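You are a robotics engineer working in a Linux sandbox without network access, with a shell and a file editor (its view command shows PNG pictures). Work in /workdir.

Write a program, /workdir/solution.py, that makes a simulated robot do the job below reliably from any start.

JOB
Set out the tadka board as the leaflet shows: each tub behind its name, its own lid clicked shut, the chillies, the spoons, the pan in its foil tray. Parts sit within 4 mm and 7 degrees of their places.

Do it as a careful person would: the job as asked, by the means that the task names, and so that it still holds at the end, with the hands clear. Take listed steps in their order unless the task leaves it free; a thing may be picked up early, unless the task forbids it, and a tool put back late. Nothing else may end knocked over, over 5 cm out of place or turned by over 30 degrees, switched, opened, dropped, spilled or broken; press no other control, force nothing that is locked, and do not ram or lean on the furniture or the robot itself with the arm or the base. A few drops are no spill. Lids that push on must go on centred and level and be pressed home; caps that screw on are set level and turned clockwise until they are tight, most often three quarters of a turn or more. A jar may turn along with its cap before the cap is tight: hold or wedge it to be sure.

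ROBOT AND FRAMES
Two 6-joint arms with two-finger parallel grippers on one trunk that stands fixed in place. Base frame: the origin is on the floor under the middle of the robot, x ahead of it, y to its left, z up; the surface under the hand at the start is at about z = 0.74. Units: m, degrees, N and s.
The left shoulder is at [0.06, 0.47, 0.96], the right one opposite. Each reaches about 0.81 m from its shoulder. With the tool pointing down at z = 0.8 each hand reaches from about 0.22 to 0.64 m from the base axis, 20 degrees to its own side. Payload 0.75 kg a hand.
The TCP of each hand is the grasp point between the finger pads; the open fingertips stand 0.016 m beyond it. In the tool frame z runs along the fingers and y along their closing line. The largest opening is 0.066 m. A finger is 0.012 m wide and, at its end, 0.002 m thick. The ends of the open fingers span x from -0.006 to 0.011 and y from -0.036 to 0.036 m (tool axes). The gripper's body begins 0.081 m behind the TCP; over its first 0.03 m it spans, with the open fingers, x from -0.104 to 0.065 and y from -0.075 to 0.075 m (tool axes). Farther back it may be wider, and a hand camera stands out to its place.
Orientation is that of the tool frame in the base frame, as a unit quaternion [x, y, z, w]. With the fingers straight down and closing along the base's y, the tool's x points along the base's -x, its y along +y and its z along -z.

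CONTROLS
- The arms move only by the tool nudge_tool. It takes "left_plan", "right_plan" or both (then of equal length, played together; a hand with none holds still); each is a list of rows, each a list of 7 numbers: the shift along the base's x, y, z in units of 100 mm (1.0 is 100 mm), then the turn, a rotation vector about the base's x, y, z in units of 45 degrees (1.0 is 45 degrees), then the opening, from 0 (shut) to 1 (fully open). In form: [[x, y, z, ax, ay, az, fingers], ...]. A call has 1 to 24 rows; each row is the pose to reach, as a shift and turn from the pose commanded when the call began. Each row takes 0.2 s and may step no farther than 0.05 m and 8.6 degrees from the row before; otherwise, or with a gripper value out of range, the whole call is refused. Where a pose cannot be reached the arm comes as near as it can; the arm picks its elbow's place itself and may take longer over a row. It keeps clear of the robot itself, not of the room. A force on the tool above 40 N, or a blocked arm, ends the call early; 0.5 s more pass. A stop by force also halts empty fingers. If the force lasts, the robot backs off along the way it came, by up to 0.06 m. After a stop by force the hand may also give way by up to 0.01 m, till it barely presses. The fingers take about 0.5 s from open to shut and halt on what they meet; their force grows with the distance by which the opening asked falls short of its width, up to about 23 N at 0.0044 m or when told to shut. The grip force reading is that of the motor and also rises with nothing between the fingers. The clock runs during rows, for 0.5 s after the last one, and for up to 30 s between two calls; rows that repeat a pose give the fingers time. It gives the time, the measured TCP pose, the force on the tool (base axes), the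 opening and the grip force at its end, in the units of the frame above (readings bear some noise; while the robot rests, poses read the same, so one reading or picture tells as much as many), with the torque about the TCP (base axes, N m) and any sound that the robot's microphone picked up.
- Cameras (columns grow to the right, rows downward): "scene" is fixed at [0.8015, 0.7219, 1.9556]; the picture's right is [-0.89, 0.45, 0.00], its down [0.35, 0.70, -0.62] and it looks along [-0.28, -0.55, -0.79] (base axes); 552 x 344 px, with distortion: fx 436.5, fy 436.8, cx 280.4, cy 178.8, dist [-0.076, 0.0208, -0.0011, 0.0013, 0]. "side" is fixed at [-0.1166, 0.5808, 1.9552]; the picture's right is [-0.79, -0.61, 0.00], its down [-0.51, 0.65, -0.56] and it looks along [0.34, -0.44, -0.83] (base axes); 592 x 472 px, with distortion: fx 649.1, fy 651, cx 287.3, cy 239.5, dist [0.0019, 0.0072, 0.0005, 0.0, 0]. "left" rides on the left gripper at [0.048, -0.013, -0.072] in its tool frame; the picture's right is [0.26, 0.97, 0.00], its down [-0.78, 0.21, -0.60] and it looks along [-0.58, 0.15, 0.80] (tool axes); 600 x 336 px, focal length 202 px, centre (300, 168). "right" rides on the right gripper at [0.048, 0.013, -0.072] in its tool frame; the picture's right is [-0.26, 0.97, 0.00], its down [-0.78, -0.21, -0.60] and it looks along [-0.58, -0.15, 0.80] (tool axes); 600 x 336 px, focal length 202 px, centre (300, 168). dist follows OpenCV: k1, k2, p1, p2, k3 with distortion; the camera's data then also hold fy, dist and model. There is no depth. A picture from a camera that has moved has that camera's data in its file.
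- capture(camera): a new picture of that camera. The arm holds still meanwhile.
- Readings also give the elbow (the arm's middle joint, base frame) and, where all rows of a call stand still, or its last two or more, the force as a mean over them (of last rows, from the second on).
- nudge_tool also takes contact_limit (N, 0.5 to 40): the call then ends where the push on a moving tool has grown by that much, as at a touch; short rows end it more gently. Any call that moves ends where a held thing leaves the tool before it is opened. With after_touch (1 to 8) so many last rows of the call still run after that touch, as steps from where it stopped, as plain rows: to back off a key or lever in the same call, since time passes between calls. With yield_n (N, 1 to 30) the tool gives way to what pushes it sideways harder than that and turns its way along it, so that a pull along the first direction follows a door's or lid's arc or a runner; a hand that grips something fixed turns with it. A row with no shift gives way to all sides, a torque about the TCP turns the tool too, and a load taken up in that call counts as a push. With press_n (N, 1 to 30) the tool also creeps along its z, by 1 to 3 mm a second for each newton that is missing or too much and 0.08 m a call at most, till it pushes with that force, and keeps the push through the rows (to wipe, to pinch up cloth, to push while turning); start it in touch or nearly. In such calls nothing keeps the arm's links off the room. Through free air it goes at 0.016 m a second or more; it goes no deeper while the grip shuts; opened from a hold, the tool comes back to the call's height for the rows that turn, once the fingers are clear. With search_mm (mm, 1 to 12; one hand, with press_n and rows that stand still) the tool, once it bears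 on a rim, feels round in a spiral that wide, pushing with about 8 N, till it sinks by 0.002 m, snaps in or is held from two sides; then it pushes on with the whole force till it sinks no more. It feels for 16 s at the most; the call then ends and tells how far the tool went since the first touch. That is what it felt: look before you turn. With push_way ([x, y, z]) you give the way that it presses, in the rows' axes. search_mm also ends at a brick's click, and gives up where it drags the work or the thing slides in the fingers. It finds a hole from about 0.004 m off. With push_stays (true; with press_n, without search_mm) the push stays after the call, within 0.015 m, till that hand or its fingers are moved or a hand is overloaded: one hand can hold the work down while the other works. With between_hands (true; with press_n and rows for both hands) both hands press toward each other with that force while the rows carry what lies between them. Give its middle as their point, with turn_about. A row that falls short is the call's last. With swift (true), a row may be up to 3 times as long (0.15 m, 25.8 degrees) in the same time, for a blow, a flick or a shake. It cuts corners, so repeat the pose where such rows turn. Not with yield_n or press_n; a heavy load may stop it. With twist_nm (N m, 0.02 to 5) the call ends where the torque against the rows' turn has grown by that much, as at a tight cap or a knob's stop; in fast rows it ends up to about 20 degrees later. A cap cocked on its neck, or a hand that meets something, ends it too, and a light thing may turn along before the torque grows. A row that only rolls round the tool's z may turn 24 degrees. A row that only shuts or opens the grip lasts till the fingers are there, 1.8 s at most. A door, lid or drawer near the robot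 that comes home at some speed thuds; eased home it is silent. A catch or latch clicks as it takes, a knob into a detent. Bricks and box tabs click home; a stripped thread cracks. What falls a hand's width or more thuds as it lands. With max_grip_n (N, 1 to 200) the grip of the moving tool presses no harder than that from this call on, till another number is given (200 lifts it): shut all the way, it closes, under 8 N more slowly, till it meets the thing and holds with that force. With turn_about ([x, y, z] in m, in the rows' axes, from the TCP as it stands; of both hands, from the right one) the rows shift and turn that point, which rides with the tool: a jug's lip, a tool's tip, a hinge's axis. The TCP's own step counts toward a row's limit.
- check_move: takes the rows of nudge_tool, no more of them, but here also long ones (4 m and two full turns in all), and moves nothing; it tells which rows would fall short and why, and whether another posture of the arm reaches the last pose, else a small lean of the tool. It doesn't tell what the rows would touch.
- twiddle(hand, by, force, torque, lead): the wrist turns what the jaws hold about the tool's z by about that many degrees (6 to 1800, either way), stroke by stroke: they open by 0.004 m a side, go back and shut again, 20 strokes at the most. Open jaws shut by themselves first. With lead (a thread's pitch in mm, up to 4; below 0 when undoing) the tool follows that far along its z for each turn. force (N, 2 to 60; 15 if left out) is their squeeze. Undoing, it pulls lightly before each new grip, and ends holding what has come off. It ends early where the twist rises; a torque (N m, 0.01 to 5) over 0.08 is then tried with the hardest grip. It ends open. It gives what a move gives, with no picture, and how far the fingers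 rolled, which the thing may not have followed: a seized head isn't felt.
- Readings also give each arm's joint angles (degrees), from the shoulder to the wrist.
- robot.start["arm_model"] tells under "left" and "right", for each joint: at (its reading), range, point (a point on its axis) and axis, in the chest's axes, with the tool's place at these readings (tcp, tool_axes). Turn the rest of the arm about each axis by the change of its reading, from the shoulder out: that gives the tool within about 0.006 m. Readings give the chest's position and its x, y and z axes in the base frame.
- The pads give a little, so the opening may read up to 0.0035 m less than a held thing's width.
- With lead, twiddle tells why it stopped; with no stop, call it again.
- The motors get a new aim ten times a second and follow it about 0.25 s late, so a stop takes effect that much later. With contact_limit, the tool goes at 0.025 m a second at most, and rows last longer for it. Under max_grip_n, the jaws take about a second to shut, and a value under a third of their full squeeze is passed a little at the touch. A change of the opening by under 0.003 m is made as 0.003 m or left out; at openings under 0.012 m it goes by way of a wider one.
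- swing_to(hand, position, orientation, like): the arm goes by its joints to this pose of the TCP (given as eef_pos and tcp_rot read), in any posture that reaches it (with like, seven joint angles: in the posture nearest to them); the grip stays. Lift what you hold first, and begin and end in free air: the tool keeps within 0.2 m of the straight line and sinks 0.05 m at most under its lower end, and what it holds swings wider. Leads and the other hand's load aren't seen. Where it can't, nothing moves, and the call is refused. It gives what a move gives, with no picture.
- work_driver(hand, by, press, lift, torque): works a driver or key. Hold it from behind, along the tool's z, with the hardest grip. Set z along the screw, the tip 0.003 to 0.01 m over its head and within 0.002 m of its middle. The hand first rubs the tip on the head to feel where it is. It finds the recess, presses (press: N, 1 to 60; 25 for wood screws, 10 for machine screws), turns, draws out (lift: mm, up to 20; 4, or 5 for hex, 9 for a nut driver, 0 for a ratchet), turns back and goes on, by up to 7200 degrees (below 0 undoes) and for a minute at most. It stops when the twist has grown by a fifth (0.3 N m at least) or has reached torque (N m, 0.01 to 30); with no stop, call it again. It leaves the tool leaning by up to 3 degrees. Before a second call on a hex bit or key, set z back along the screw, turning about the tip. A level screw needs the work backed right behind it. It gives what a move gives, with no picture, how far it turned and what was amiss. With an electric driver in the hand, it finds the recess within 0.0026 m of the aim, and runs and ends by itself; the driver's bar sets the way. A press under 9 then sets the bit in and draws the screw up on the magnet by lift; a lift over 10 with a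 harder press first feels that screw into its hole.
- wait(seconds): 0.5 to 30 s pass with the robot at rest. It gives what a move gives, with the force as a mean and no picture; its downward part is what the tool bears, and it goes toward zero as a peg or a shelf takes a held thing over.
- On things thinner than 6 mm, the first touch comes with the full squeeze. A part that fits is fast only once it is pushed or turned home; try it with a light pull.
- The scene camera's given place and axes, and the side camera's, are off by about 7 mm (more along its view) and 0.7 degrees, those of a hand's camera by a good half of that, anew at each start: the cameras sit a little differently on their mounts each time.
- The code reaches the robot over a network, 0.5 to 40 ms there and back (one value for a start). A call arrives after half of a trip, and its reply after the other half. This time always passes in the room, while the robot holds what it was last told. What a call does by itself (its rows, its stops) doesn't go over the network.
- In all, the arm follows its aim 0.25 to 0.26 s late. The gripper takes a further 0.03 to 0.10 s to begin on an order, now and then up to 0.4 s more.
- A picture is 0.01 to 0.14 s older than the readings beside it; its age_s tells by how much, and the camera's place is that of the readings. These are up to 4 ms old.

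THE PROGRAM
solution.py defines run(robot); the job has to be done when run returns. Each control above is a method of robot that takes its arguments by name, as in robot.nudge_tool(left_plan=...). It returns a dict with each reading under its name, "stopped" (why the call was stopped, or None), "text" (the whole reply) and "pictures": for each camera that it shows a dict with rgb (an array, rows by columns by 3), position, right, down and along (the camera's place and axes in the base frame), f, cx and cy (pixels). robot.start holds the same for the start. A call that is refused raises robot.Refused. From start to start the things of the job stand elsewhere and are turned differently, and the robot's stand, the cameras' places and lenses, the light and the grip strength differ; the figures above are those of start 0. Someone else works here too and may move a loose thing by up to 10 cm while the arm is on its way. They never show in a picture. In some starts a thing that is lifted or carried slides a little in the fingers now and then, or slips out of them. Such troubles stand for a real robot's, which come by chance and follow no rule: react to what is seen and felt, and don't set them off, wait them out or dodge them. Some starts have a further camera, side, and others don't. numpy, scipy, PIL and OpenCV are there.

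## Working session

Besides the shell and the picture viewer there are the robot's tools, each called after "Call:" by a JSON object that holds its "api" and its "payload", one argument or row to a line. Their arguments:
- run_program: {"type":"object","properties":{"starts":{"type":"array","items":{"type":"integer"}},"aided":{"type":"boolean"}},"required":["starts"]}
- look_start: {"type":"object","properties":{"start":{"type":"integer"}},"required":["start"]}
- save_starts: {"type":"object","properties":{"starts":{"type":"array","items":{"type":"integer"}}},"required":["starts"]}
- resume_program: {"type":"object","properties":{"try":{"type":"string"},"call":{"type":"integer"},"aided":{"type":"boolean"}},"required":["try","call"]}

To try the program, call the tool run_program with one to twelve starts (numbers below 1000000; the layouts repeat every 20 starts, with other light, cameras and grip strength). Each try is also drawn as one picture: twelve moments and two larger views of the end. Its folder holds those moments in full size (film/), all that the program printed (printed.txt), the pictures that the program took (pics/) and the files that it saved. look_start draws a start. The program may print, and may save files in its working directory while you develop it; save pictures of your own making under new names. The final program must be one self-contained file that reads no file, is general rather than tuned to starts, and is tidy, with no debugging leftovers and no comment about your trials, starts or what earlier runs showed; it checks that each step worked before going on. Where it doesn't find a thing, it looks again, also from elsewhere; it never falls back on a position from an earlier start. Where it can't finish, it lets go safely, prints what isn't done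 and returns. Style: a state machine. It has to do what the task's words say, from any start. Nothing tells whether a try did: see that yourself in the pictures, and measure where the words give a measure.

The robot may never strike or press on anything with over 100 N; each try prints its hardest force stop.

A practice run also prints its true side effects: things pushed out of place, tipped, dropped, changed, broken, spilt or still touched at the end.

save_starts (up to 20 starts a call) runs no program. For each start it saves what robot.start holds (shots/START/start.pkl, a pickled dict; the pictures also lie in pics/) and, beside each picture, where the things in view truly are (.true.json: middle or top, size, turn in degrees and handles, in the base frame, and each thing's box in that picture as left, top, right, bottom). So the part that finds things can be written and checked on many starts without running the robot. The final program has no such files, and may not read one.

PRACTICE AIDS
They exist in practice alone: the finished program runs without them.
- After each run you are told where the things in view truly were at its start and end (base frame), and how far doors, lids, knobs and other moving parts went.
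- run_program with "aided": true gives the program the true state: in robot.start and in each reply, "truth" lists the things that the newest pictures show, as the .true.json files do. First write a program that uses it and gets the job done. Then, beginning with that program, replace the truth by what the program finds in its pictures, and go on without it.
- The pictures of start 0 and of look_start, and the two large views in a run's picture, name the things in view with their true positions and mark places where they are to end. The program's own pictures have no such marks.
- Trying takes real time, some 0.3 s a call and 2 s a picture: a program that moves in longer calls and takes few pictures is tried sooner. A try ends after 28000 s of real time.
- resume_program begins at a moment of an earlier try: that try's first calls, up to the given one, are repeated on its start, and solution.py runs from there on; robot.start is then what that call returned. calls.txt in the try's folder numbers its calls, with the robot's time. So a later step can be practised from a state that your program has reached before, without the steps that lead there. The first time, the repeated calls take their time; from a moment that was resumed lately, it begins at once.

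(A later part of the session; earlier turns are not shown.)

View /workdir/view/a.png

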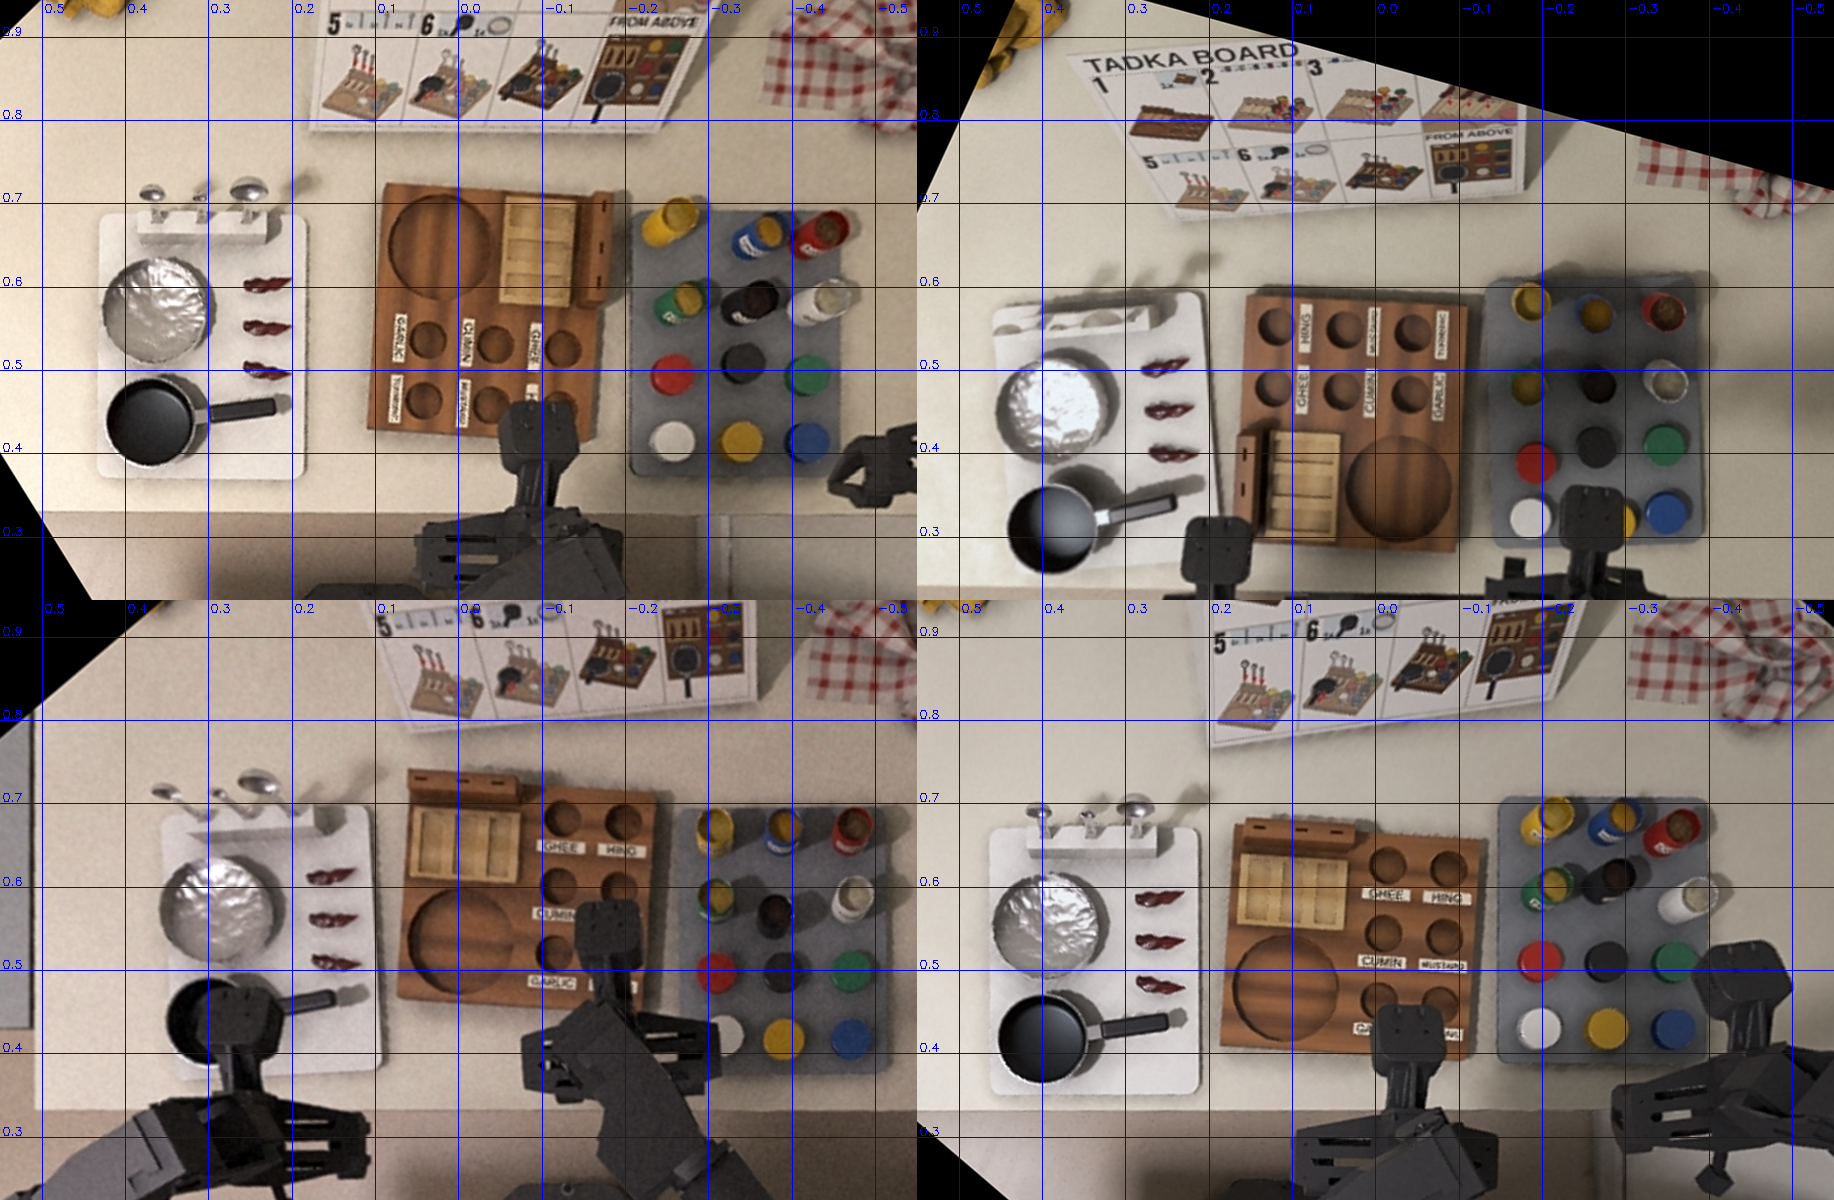

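```bash
cd /workdir; mkdir -p src; cat > src/10_geometry.py <<'E'
import itertools
import math
from dataclasses import dataclass, field

import cv2
import numpy as np
from scipy.optimize import linear_sum_assignment
from scipy.spatial.transform import Rotation

# ----------------------------------------------------------------------------------------------
# Poses are 4 x 4 matrices in the base frame; lengths are in metres and angles in radians.
# ----------------------------------------------------------------------------------------------
MM = 0.001
DEG = math.pi / 180
UP = np.array([0.0, 0.0, 1.0])


def rot_x(a):
    c, s = math.cos(a), math.sin(a)
    return np.array([[1.0, 0, 0], [0, c, -s], [0, s, c]])


def rot_y(a):
    c, s = math.cos(a), math.sin(a)
    return np.array([[c, 0, s], [0, 1.0, 0], [-s, 0, c]])


def rot_z(a):
    c, s = math.cos(a), math.sin(a)
    return np.array([[c, -s, 0], [s, c, 0], [0, 0, 1.0]])


def from_rotvec(v):
    return cv2.Rodrigues(np.array(v, float))[0]


def to_rotvec(rotation):
    return Rotation.from_matrix(rotation).as_rotvec()


def pose(position=(0, 0, 0), rotation=None):
    matrix = np.eye(4)
    matrix[:3, 3] = position
    if rotation is not None:
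        matrix[:3, :3] = rotation
    return matrix


def inverse(matrix):
    return pose(-matrix[:3, :3].T @ matrix[:3, 3], matrix[:3, :3].T)


def apply(matrix, points):
    return np.asarray(points, float) @ matrix[:3, :3].T + matrix[:3, 3]


def shifted(matrix, shift):
    return pose(matrix[:3, 3] + shift, matrix[:3, :3])


def twisted(matrix, twist, centre):
    """The pose turned by twist[:3] about centre and then shifted by twist[3:]."""
    turn = from_rotvec(twist[:3])
    return pose(turn @ (matrix[:3, 3] - centre) + centre + twist[3:], turn @ matrix[:3, :3])


def twist_between(first, second):
    """The turn and the shift of the origin that lead from one pose to another."""
    return np.r_[to_rotvec(second[:3, :3] @ first[:3, :3].T), second[:3, 3] - first[:3, 3]]


def blend(first, second, share):
    return twisted(first, twist_between(first, second) * share, first[:3, 3])


def yaw_of(matrix):
    return math.atan2(matrix[1, 0] - matrix[0, 1], matrix[0, 0] + matrix[1, 1])


def tilt_of(matrix):
    return math.acos(min(1.0, max(-1.0, matrix[2, 2])))


def levelled(matrix, height):
    return pose([matrix[0, 3], matrix[1, 3], height], rot_z(yaw_of(matrix)))


def wrap(angle):
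    return (angle + math.pi) % (2 * math.pi) - math.pi


def norm(vector):
    return float(np.linalg.norm(vector))


def unit(vectors):
    return vectors / (np.linalg.norm(vectors, axis=-1, keepdims=True) + 1e-12)


def tool_rotation(heading, lean):
    """Fingers down, then leaning toward the heading; they close across it, the camera trails."""
    return rot_z(heading) @ rot_y(math.pi - lean)


# ----------------------------------------------------------------------------------------------
# Kinematics: waist, shoulder, elbow, forearm roll, wrist pitch, wrist roll.
# ----------------------------------------------------------------------------------------------
SIDES = {"left": 1, "right": -1}
UPPER_ARM = np.array([0.0595, 0.0, 0.3])
UPPER_LENGTH = norm(UPPER_ARM)
UPPER_BEND = math.atan2(UPPER_ARM[0], UPPER_ARM[2])
FOREARM = 0.3
WRIST_TO_TCP = 0.1998


def shoulder(hand):
    return np.array([0.06, 0.47 * SIDES[hand], 0.96])


def forward(hand, q):
    """The tool's pose and its Jacobian (turn, then shift) at the joint angles q."""
    waist = rot_z(q[0])
    upper = waist @ rot_y(q[1])
    fore = upper @ rot_y(q[2])
    rolled = fore @ rot_z(q[3])
    tool = rolled @ rot_y(q[4]) @ rot_z(q[5])
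    root = shoulder(hand)
    elbow = root + upper @ UPPER_ARM
    wrist = elbow + fore[:, 2] * FOREARM
    tcp = wrist + tool[:, 2] * WRIST_TO_TCP
    axes = np.array([waist[:, 2], waist[:, 1], waist[:, 1], fore[:, 2], rolled[:, 1], tool[:, 2]])
    levers = tcp - np.array([root, root, elbow, wrist, wrist, wrist])
    return pose(tcp, tool), np.vstack([axes.T, np.cross(axes, levers).T])


def joints_for(hand, tool):
    """The elbow-up joint angles for a tool pose; out of reach the elbow angle falls below its bend."""
    x, y, z = tool[:3, 3] - tool[:3, 2] * WRIST_TO_TCP - shoulder(hand)
    cosine = (x * x + y * y + z * z - UPPER_LENGTH ** 2 - FOREARM ** 2) / (2 * UPPER_LENGTH * FOREARM)
    bend = math.acos(min(1.0, max(-1.0, cosine)))
    upper = math.atan2(math.hypot(x, y), z) - math.atan2(FOREARM * math.sin(bend),
                                                         UPPER_LENGTH + FOREARM * math.cos(bend))
    waist = math.atan2(y, x)
    m = (rot_z(waist) @ rot_y(upper + bend)).T @ tool[:3, :3]
    return np.array([waist, upper - UPPER_BEND, bend + UPPER_BEND - max(0.0, cosine - 1.0),
                     math.atan2(m[1, 2], m[0, 2]), math.acos(min(1.0, max(-1.0, m[2, 2]))),
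                     math.atan2(m[2, 1], -m[2, 0])])
E
cat > src/20_vision.py <<'E'


# ----------------------------------------------------------------------------------------------
# Seeing: the known outline of a thing is fitted to the edges in a hand camera's picture.
# ----------------------------------------------------------------------------------------------
BRIGHTER = np.array([0.0, 0.6, 0.4])
DARKER = -BRIGHTER
EITHER = np.zeros(3)


class Outline:
    """Sample points of edges, each with its direction, its inner side and the contrast to expect."""

    def __init__(self, rows=None):
        self.rows = np.zeros((0, 12)) if rows is None else rows

    points = property(lambda self: self.rows[:, 0:3])
    along = property(lambda self: self.rows[:, 3:6])
    inward = property(lambda self: self.rows[:, 6:9])
    contrast = property(lambda self: self.rows[:, 9:12])

    def __len__(self):
        return len(self.rows)

    def add(self, points, along, inward, contrast=EITHER):
        columns = [np.broadcast_to(column, np.shape(points)) for column in (points, along, inward, contrast)]
        self.rows = np.vstack([self.rows, np.hstack(columns)])
        return self

    def line(self, start, end, inward, count, contrast=EITHER):
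        start, end = np.array(start, float), np.array(end, float)
        shares = 0.04 + 0.92 * (np.arange(count)[:, None] + 0.5) / count
        return self.add(start + shares * (end - start), unit(end - start), inward, contrast)

    def rectangle(self, x0, x1, y0, y1, z, spacing, contrast=EITHER):
        across, deep = max(2, round((x1 - x0) / spacing)), max(2, round((y1 - y0) / spacing))
        self.line((x0, y0, z), (x1, y0, z), (0, 1, 0), across, contrast)
        self.line((x0, y1, z), (x1, y1, z), (0, -1, 0), across, contrast)
        self.line((x0, y0, z), (x0, y1, z), (1, 0, 0), deep, contrast)
        return self.line((x1, y0, z), (x1, y1, z), (-1, 0, 0), deep, contrast)

    def arc(self, centre, radius, count, contrast=EITHER, middle=0.0, span=2 * math.pi):
        angles = middle + span * ((np.arange(count) + 0.5) / count - 0.5)
        outward = np.c_[np.cos(angles), np.sin(angles), np.zeros(count)]
        return self.add(np.array(centre) + radius * outward, np.cross(UP, outward), -outward, contrast)

    def placed(self, matrix):
        turn = matrix[:3, :3].T
        return Outline(np.hstack([apply(matrix, self.points), self.along @ turn, self.inward @ turn,
                                  self.contrast]))


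class Solid:
    """A box or an upright cylinder that stands on the origin of its pose."""

    def __init__(self, place, size, round_=False):
        self.place, self.round = place, round_
        self.half = np.array(size, float) / 2
        self.local = shifted(inverse(place), [0, 0, -self.half[2]])

    def distance(self, points):
        """How far each point lies outside (below 0: inside)."""
        p = np.abs(apply(self.local, points))
        if self.round:
            gaps = np.stack([np.hypot(p[..., 0], p[..., 1]) - self.half[0], p[..., 2] - self.half[2]], -1)
        else:
            gaps = p - self.half
        return np.linalg.norm(np.maximum(gaps, 0), axis=-1) + np.minimum(gaps.max(-1), 0)

    def hides(self, eye, points, margin):
        """Which points lie behind the solid, grown by margin, as seen from the eye."""
        origin, half = apply(self.local, eye), self.half + margin
        rays = apply(self.local, points) - origin + 1e-9
        low, high = (-half - origin) / rays, (half - origin) / rays
        enter, leave = np.minimum(low, high), np.maximum(low, high)
        if self.round:
            square = (rays[:, :2] ** 2).sum(1)
            closest = -(rays[:, :2] @ origin[:2]) / square
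            chord = closest ** 2 - (origin[:2] @ origin[:2] - half[0] ** 2) / square
            chord = np.sign(chord) * np.sqrt(np.abs(chord))
            enter[:, :2], leave[:, :2] = (closest - chord)[:, None], (closest + chord)[:, None]
        enter, leave = enter.max(1), leave.min(1)
        return (enter < leave) & (enter < 1) & (leave > 0)


class View:
    """A picture together with the camera's pose."""

    def __init__(self, picture, camera):
        self.rgb = picture["rgb"].astype(np.float32)
        self.smooth = cv2.GaussianBlur(self.rgb, (0, 0), 0.7)
        self.focal = float(picture["f"])
        self.centre = np.array([picture["cx"], picture["cy"]], float) - 0.5
        self.free = np.zeros(self.rgb.shape[:2], np.uint8)
        self.free[2:-2, 2:-2] = 1
        self.camera = camera
        self._slopes = None

    @property
    def eye(self):
        return self.camera[:3, 3]

    def project(self, points):
        local = (np.asarray(points) - self.eye) @ self.camera[:3, :3]
        depth = np.maximum(local[..., 2:], 0.002)
        return np.clip(local[..., :2] / depth * self.focal + self.centre, -8000, 8000)

    def rays(self, pixels):
        flat = (np.asarray(pixels, float) - self.centre) / self.focal
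        return np.concatenate([flat, np.ones_like(flat[..., :1])], -1) @ self.camera[:3, :3].T

    def on_plane(self, pixels, height):
        rays = self.rays(pixels)
        return self.eye + rays * (height - self.eye[2]) / np.minimum(rays[..., 2:], -1e-3)

    @staticmethod
    def sample(image, pixels, how=cv2.INTER_LINEAR, border=cv2.BORDER_REPLICATE):
        shape = pixels.shape[:-1]
        if not pixels.size:
            return np.zeros(shape + image.shape[2:], image.dtype)
        grid = pixels.reshape(-1, shape[-1], 2).astype(np.float32)
        return cv2.remap(image, grid, None, how, borderMode=border).reshape(shape + image.shape[2:])

    def shows(self, pixels):
        return self.sample(self.free, pixels, cv2.INTER_NEAREST, cv2.BORDER_CONSTANT) > 0

    def cover(self, points, margin=3):
        """Leaves out the part of the picture that the hull of these points takes up."""
        hull = cv2.convexHull(np.rint(self.project(points)).astype(np.int32))
        cv2.fillConvexPoly(self.free, hull, 0)
        cv2.polylines(self.free, [hull], True, 0, 2 * margin + 1)

    def slopes(self):
        """The picture's relative gradients, softened for a coarse search."""
        if self._slopes is None:
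            level = cv2.GaussianBlur(np.log(self.rgb + 14), (0, 0), 1.3)
            down, right = np.gradient(level, axis=(0, 1))
            self._slopes = right * self.free[..., None], down * self.free[..., None]
        return self._slopes

    def normals(self, outline):
        """Where the edge points appear, and the direction across each edge toward its inside."""
        pixels = self.project(outline.points)
        along = unit(self.project(outline.points + 1e-4 * outline.along) - pixels)
        across = np.c_[along[:, 1], -along[:, 0]]
        inward = self.project(outline.points + 1e-4 * outline.inward) - pixels
        return pixels, across * np.where((across * inward).sum(1) < 0, -1, 1)[:, None]

    def visible(self, outline, solids=(), margin=1.5 * MM):
        keep = self.shows(self.project(outline.points))
        keep &= (outline.points - self.eye) @ self.camera[:3, 2] > 0.02
        for solid in solids:
            keep &= ~solid.hides(self.eye, outline.points, margin)
        return Outline(outline.rows[keep])


def edge_response(slope, contrast):
    """How well colour slopes [edge, place, colour] answer the contrast expected of each edge."""
    signed = np.einsum("npc,nc->np", slope, contrast)
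    return np.where(contrast.any(1)[:, None], signed, np.sqrt((slope ** 2).mean(2)))


def best_shifts(view, outline, reach, count):
    """The shifts of the outline's image, up to reach pixels, that lay it best on edges."""
    rows = outline.rows[::max(1, len(outline) // 160)]
    pixels, across = view.normals(Outline(rows))
    step = 1 if reach <= 10 else 2
    steps = np.arange(-(reach // step), reach // step + 1) * step
    shifts = np.stack(np.meshgrid(steps, steps), -1).reshape(-1, 2)
    right, down = (view.sample(slope, pixels[:, None] + shifts, cv2.INTER_NEAREST, cv2.BORDER_CONSTANT)
                   for slope in view.slopes())
    slope = right * across[:, None, :1] + down * across[:, None, 1:]
    sideways = right * across[:, None, 1:] - down * across[:, None, :1]
    response = edge_response(slope, rows[:, 9:]) - 0.7 * np.sqrt((sideways ** 2).mean(2))
    score = np.tanh(np.maximum(response, 0) / 0.05).sum(0) * (1 - 0.1 * (shifts ** 2).sum(1) / reach ** 2)
    grid = score.reshape(len(steps), -1).astype(np.float32)
    peaks = np.flatnonzero(grid >= cv2.dilate(grid, np.ones((5, 5))))
    return shifts[peaks[np.argsort(-score[peaks])[:count]]]


def find_edges(view, outline, reach, threshold):
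    """For each edge point, how far across its edge the picture's edge lies (nan if there is none)."""
    pixels, across = view.normals(outline)
    steps = np.arange(-math.ceil(reach) - 1.5, math.ceil(reach) + 1.6, 0.5)
    places = pixels[:, None] + steps[:, None] * across[:, None]
    colours = view.sample(view.smooth, places)
    slope = (colours[:, 2:] - colours[:, :-2]) / (0.5 * (colours[:, 2:] + colours[:, :-2]) + 14)
    response = edge_response(slope, outline.contrast) * view.shows(places[:, 1:-1])
    before, here, after = response[:, :-2], response[:, 1:-1], response[:, 2:]
    steps = steps[2:-2]
    score = np.tanh(here / 0.2) * np.exp(-0.5 * (steps / (0.7 * reach)) ** 2)
    score *= (here >= after) & (here > before) & (here > threshold)
    best = np.arange(len(outline)), score.argmax(1)
    offset = 0.25 * (before - after)[best] / np.minimum((before - 2 * here + after)[best], -1e-6)
    return np.where(score[best] > 0, steps[best[1]] + offset, np.nan), across


def edge_jacobian(view, points, across, centre):
    """How a twist about the centre moves the points' images along the given directions."""
    local = (points - view.eye) @ view.camera[:3, :3]
    slant = -(across * local[:, :2]).sum(1) / local[:, 2]
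    gradient = (np.c_[across, slant] * view.focal / local[:, 2:]) @ view.camera[:3, :3].T
    return np.c_[np.cross(points - centre, gradient), gradient]


@dataclass
class Fit:
    """A fitted pose, how many edge points were in sight and matched, and the spread of its twist."""
    place: np.ndarray
    centre: np.ndarray
    seen: int = 0
    matched: int = 0
    covariance: np.ndarray = field(default_factory=lambda: np.eye(6))

    @property
    def share(self):
        return self.matched / max(1, self.seen)

    def spread_at(self, point):
        """The covariance of the fitted position of a point that moves with the thing."""
        jacobian = np.c_[np.cross(np.eye(3), point - self.centre).T, np.eye(3)]
        return jacobian @ self.covariance @ jacobian.T


def spread(turn, shift):
    """A covariance of a twist from its standard deviations."""
    return np.diag(np.r_[np.broadcast_to(turn, 3), np.broadcast_to(shift, 3)] ** 2 + 1e-14)


def fit_outline(view, shape, guess, prior, centre=None, search=0, solids=(), tries=1, threshold=0.035):
    """Fits a thing's pose. shape(eye) gives its outline as seen from eye, in its own frame."""
    centre = guess[:3, 3] if centre is None else centre
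    information = np.linalg.inv(prior)

    def in_sight(twist):
        place = twisted(guess, twist, centre)
        return place, view.visible(shape(apply(inverse(place), view.eye)).placed(place), solids)

    def refine(twist, reaches):
        for reach in reaches:
            place, outline = in_sight(twist)
            if len(outline) < 8:
                return Fit(guess, centre)
            offsets, across = find_edges(view, outline, reach, threshold)
            found = np.isfinite(offsets)
            jacobian = edge_jacobian(view, outline.points[found], across[found], centre + twist[3:])
            step, scale = np.zeros(6), max(0.4, reach / 4)
            for _ in range(4):
                misses = offsets[found] - jacobian @ step
                weighted = jacobian.T / (1 + (misses / scale) ** 2) / (4 * scale ** 2)
                normal = weighted @ jacobian + information
                step = np.linalg.solve(normal, weighted @ offsets[found] - information @ twist)
            twist = twist + step
        matched = int((np.abs(offsets[found] - jacobian @ step) < 0.8).sum())
        return Fit(twisted(guess, twist, centre), centre + twist[3:], len(outline), matched,
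                   np.linalg.inv(normal))

    _, outline = in_sight(np.zeros(6))
    if search == 0 or len(outline) < 8:
        return refine(np.zeros(6), (3, 2.5, 2, 1.5))
    points = np.repeat(outline.points[::max(1, len(outline) // 20)], 2, 0)
    directions = np.tile(np.eye(2), (len(points) // 2, 1))
    jacobian = edge_jacobian(view, points, directions, centre)
    gain = np.linalg.solve(jacobian.T @ jacobian / 25 + information, jacobian.T @ directions / 25)
    reaches = (7, 5, 4, 3, 2, 1.5) if search > 12 else (4, 3, 2.5, 2, 1.5)
    fits = [refine(gain @ shift, reaches) for shift in best_shifts(view, outline, search, tries)]
    return max(fits, key=lambda fit: fit.matched * fit.share)
E
cat > src/25_board.py <<'E'


# ----------------------------------------------------------------------------------------------
# The board. Its frame lies in the middle of its top face, x to its right and y to its back.
# ----------------------------------------------------------------------------------------------
TABLE = 0.74
MAT_TOP = 0.749
BOARD_SIZE = (0.29, 0.26, 0.026)
BOARD_TOP = TABLE + BOARD_SIZE[2]
WELLS = {"yellow": (0.038, 0.092), "green": (0.110, 0.092), "red": (0.038, 0.012),
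         "black": (0.110, 0.012), "white": (0.038, -0.068), "blue": (0.110, -0.068)}
WELL_RADIUS = 0.0224
RECESS, RECESS_RADIUS = (-0.073, -0.060), 0.063
GROOVES, GROOVE_Y = (-0.113, -0.073, -0.033), 0.052
TRAY_TOP = 0.0062
SLOTS, SLOT_Y = (-0.1191, -0.0711, -0.0311), 0.114
RAIL_TOP = 0.036
RAIL = Solid(pose([-0.0731, 0.1139, 0]), (0.1244, 0.0219, RAIL_TOP))


def make_board_outline():
    outline = Outline().rectangle(-0.145, 0.145, -0.13, 0.13, 0, 7 * MM)
    for x, y in WELLS.values():
        outline.arc((x, y, 0), WELL_RADIUS, 30, DARKER)
        outline.rectangle(x - 0.0282, x + 0.0282, y - 0.04, y - 0.0267, 0, 4.5 * MM, BRIGHTER)
    outline.arc((*RECESS, 0), RECESS_RADIUS, 60, DARKER)
    outline.rectangle(-0.1354, -0.0108, 0.011, 0.093, TRAY_TOP, 6 * MM, BRIGHTER)
    for x in GROOVES:
        outline.rectangle(x - 0.013, x + 0.0128, GROOVE_Y - 0.0352, GROOVE_Y + 0.0352, TRAY_TOP, 6 * MM, DARKER)
    outline.rectangle(-0.1353, -0.0109, 0.103, 0.1248, RAIL_TOP, 4 * MM)
    for x in SLOTS:
        outline.rectangle(x - 0.0073, x + 0.0073, SLOT_Y - 0.0019, SLOT_Y + 0.0019, RAIL_TOP, 2.4 * MM, DARKER)
    return outline


BOARD_OUTLINE = make_board_outline()


def board_shape(eye):
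    return Outline(BOARD_OUTLINE.rows[~RAIL.hides(eye, BOARD_OUTLINE.points, -0.3 * MM)])
E
cat > dev/build.py <<'E'
"""build.py [experiment.py]: joins src/*.py into dev/lib.py; solution.py = lib (+ harness + experiment)"""
import sys,glob
lib=''.join(open(f).read() for f in sorted(glob.glob('/workdir/src/*.py')))
open('/workdir/dev/lib.py','w').write(lib)
if len(sys.argv)>1:
    extra='' if sys.argv[1]=='final' else '\n'+open('/workdir/dev/harness.py').read()+'\n'+open(sys.argv[1]).read()
    open('/workdir/solution.py','w').write(lib+extra)
E
cat > dev/util.py <<'E'
import sys,os,glob,json,pickle,subprocess,time
subprocess.run([sys.executable,'/workdir/dev/build.py'])
sys.path.insert(0,'/workdir/dev')
from lib import *
np.set_printoptions(precision=2,suppress=True,linewidth=170)
def shot(s): return pickle.load(open(f'/workdir/shots/{s}/start.pkl','rb'))
def shot_truth(s): return json.load(open(f'/workdir/shots/{s}/pics/000_scene.true.json'))['things']
def cam_pose(c): return pose(c['position'],Rotation.from_matrix(np.array([c['right'],c['down'],c['along']]).T).as_matrix())
def read_pose(h,r): return pose(r[h+'_eef_pos'],Rotation.from_quat(r[h+'_tcp_rot']).as_matrix())
def board_truth(t):
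    b=[x for x in t if 'board' in x['name']][0]; return pose([*b['centre'][:2],0.766],rot_z(b['yaw']*DEG))
def captures(run):
    """yields (file, camera name, picture, last readings, truth) for each capture of a run"""
    L=pickle.load(open(f'/workdir/runs/{run}/log.pkl','rb')); fs=[f for f in sorted(glob.glob(f'/workdir/runs/{run}/pics/*.png'),key=lambda f:int(os.path.basename(f).split('_')[0])) if not os.path.basename(f).startswith('000_')]
    last=L[0][2]; k=0
    for n,a,r in L[1:]:
        if 'left_eef_pos' in r: last=r
        if n=='capture':
            c=a['camera']; p=dict(r['pictures'][c]); f=fs[k]; k+=1; assert c in f,(f,c)
            p['rgb']=cv2.imread(f)[...,::-1].copy(); yield os.path.basename(f)[:-4],c,p,last,r.get('truth')
def save(n,im): cv2.imwrite(f'/workdir/view/{n}.png',np.ascontiguousarray(np.clip(im,0,255).astype(np.uint8)[...,::-1]))
def canvas(view,k=1.5,gamma=1.0):
    im=(255*(view.rgb/255)**gamma).astype(np.uint8); return cv2.resize(im,None,fx=k,fy=k,interpolation=cv2.INTER_CUBIC)
def dots(im,uv,k=1.5,col=(0,255,0),r=1):
    for u in np.atleast_2d(uv): cv2.circle(im,tuple(np.rint((u+.5)*k-.5).astype(int).tolist()),r,col,-1)
def text(im,t,y=14): cv2.putText(im,t,(3,y),0,.45,(0,0,0),3); cv2.putText(im,t,(3,y),0,.45,(255,255,0),1)
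def sheet(n,ims,cols):
    H=max(i.shape[0] for i in ims);W=max(i.shape[1] for i in ims)
    ims=[cv2.copyMakeBorder(i,0,H-i.shape[0],0,W-i.shape[1],0) for i in ims]
    while len(ims)%cols: ims.append(np.zeros_like(ims[0]))
    save(n,np.vstack([np.hstack(ims[i:i+cols]) for i in range(0,len(ims),cols)]))
E
cat > dev/err1.py <<'E'
from util import *
out={}
for run in('006_start20','006_start44'):
    rows=[]; t0=time.time()
    for f,h,p,r,t in captures(run):
        v=View(p,cam_pose(p)); B=board_truth(t)
        b=cv2.GaussianBlur(v.rgb,(0,0),1); m=((b.max(2)<70)&(b[...,0]<1.35*b[...,2]+3)).astype(np.uint8); m=cv2.dilate(cv2.morphologyEx(m,cv2.MORPH_OPEN,np.ones((5,5))),np.ones((7,7))); v.free[m>0]=0
        fit=fit_outline(v,board_shape,B,spread(3*DEG,8*MM),centre=v.eye,search=30,tries=3)
        C=B@inverse(fit.place)@v.camera
        rows.append(dict(f=f,h=h,cam=v.camera,true=C,B=B,r=r,seen=fit.seen,share=fit.share))
    print(run,(time.time()-t0)/len(rows),'share',np.percentile([r['share'] for r in rows],[0,5,50]),'seen',np.percentile([r['seen'] for r in rows],[0,5,50]))
    out[run]=rows
pickle.dump(out,open('/workdir/dev/err1.pkl','wb'))
E
cd dev; python3 err1.py
```

```text
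006_start20 0.07253327369689941 share [0.65 0.79 0.87] seen [288.  455.6 595.5]
006_start44 0.07501566410064697 share [0.29 0.49 0.76] seen [460.  528.7 678.5]
```

```bash
cd /workdir && ls -la . src dev tools runs && wc -l src/*.py dev/*.py
```

```text
.:
total 48
drwxr-xr-x 10 agent agent 4096 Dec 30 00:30 .
drwxr-xr-x 22 root  root  4096 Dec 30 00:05 ..
drwxr-xr-x  3 agent agent 4096 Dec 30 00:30 dev
drwxr-xr-x  2 agent agent 4096 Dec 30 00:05 pics
drwxr-xr-x  8 agent agent 4096 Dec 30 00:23 runs
drwxr-xr-x 22 agent agent 4096 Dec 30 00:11 shots
-rw-r--r--  1 agent agent 1845 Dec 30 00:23 solution.py
drwxr-xr-x  2 agent agent 4096 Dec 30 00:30 src
drwxr-xr-x  3 agent agent 4096 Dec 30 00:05 start0
drwxr-xr-x  2 agent agent 4096 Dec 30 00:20 tools
drwxr-xr-x  2 agent agent 4096 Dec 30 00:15 view

dev:
total 1204
drwxr-xr-x  3 agent agent    4096 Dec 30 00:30 .
drwxr-xr-x 10 agent agent    4096 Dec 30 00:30 ..
drwxr-xr-x  2 agent agent    4096 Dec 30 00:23 __pycache__
-rw-r--r--  1 agent agent    4034 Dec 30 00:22 ba.pkl
-rw-r--r--  1 agent agent    6147 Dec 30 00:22 ba_board.py
-rw-r--r--  1 agent agent     432 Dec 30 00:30 build.py
-rw-r--r--  1 agent agent 1156667 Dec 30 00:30 err1.pkl
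-rw-r--r--  1 agent agent     831 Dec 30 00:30 err1.py
-rw-r--r--  1 agent agent    2114 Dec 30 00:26 fric.py
-rw-r--r--  1 agent agent    1965 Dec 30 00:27 fric2.py
-rw-r--r--  1 agent agent     615 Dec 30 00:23 harness.py
-rw-r--r--  1 agent agent    1315 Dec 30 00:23 k.py
-rw-r--r--  1 agent agent   19575 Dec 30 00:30 lib.py
-rw-r--r--  1 agent agent    2223 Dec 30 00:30 util.py

runs:
total 32
drwxr-xr-x  8 agent agent 4096 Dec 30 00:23 .
drwxr-xr-x 10 agent agent 4096 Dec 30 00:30 ..
drwxr-xr-x  3 agent agent 4096 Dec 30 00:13 002_start15
drwxr-xr-x  4 agent agent 4096 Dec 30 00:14 003_start0
drwxr-xr-x  4 agent agent 4096 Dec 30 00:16 004_start0
drwxr-xr-x  4 agent agent 4096 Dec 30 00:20 005_start0
drwxr-xr-x  4 agent agent 4096 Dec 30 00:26 006_start20
drwxr-xr-x  4 agent agent 4096 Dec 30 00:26 006_start44

src:
total 36
drwxr-xr-x  2 agent agent  4096 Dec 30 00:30 .
drwxr-xr-x 10 agent agent  4096 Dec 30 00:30 ..
-rw-r--r--  1 agent agent  4838 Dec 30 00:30 10_geometry.py
-rw-r--r--  1 agent agent 12973 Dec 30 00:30 20_vision.py
-rw-r--r--  1 agent agent  1764 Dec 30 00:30 25_board.py

tools:
total 24
drwxr-xr-x  2 agent agent 4096 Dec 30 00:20 .
drwxr-xr-x 10 agent agent 4096 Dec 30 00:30 ..
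-rw-r--r--  1 agent agent  889 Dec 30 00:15 kin.py
-rw-r--r--  1 agent agent  258 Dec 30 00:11 mont.py
-rw-r--r--  1 agent agent  925 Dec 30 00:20 rect.py
-rw-r--r--  1 agent agent  754 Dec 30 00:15 sheet.py
  147 src/10_geometry.py
  267 src/20_vision.py
   40 src/25_board.py
   87 dev/ba_board.py
    7 dev/build.py
   13 dev/err1.py
   34 dev/fric.py
   32 dev/fric2.py
   13 dev/harness.py
   21 dev/k.py
  454 dev/lib.py
   31 dev/util.py
 1146 total
```

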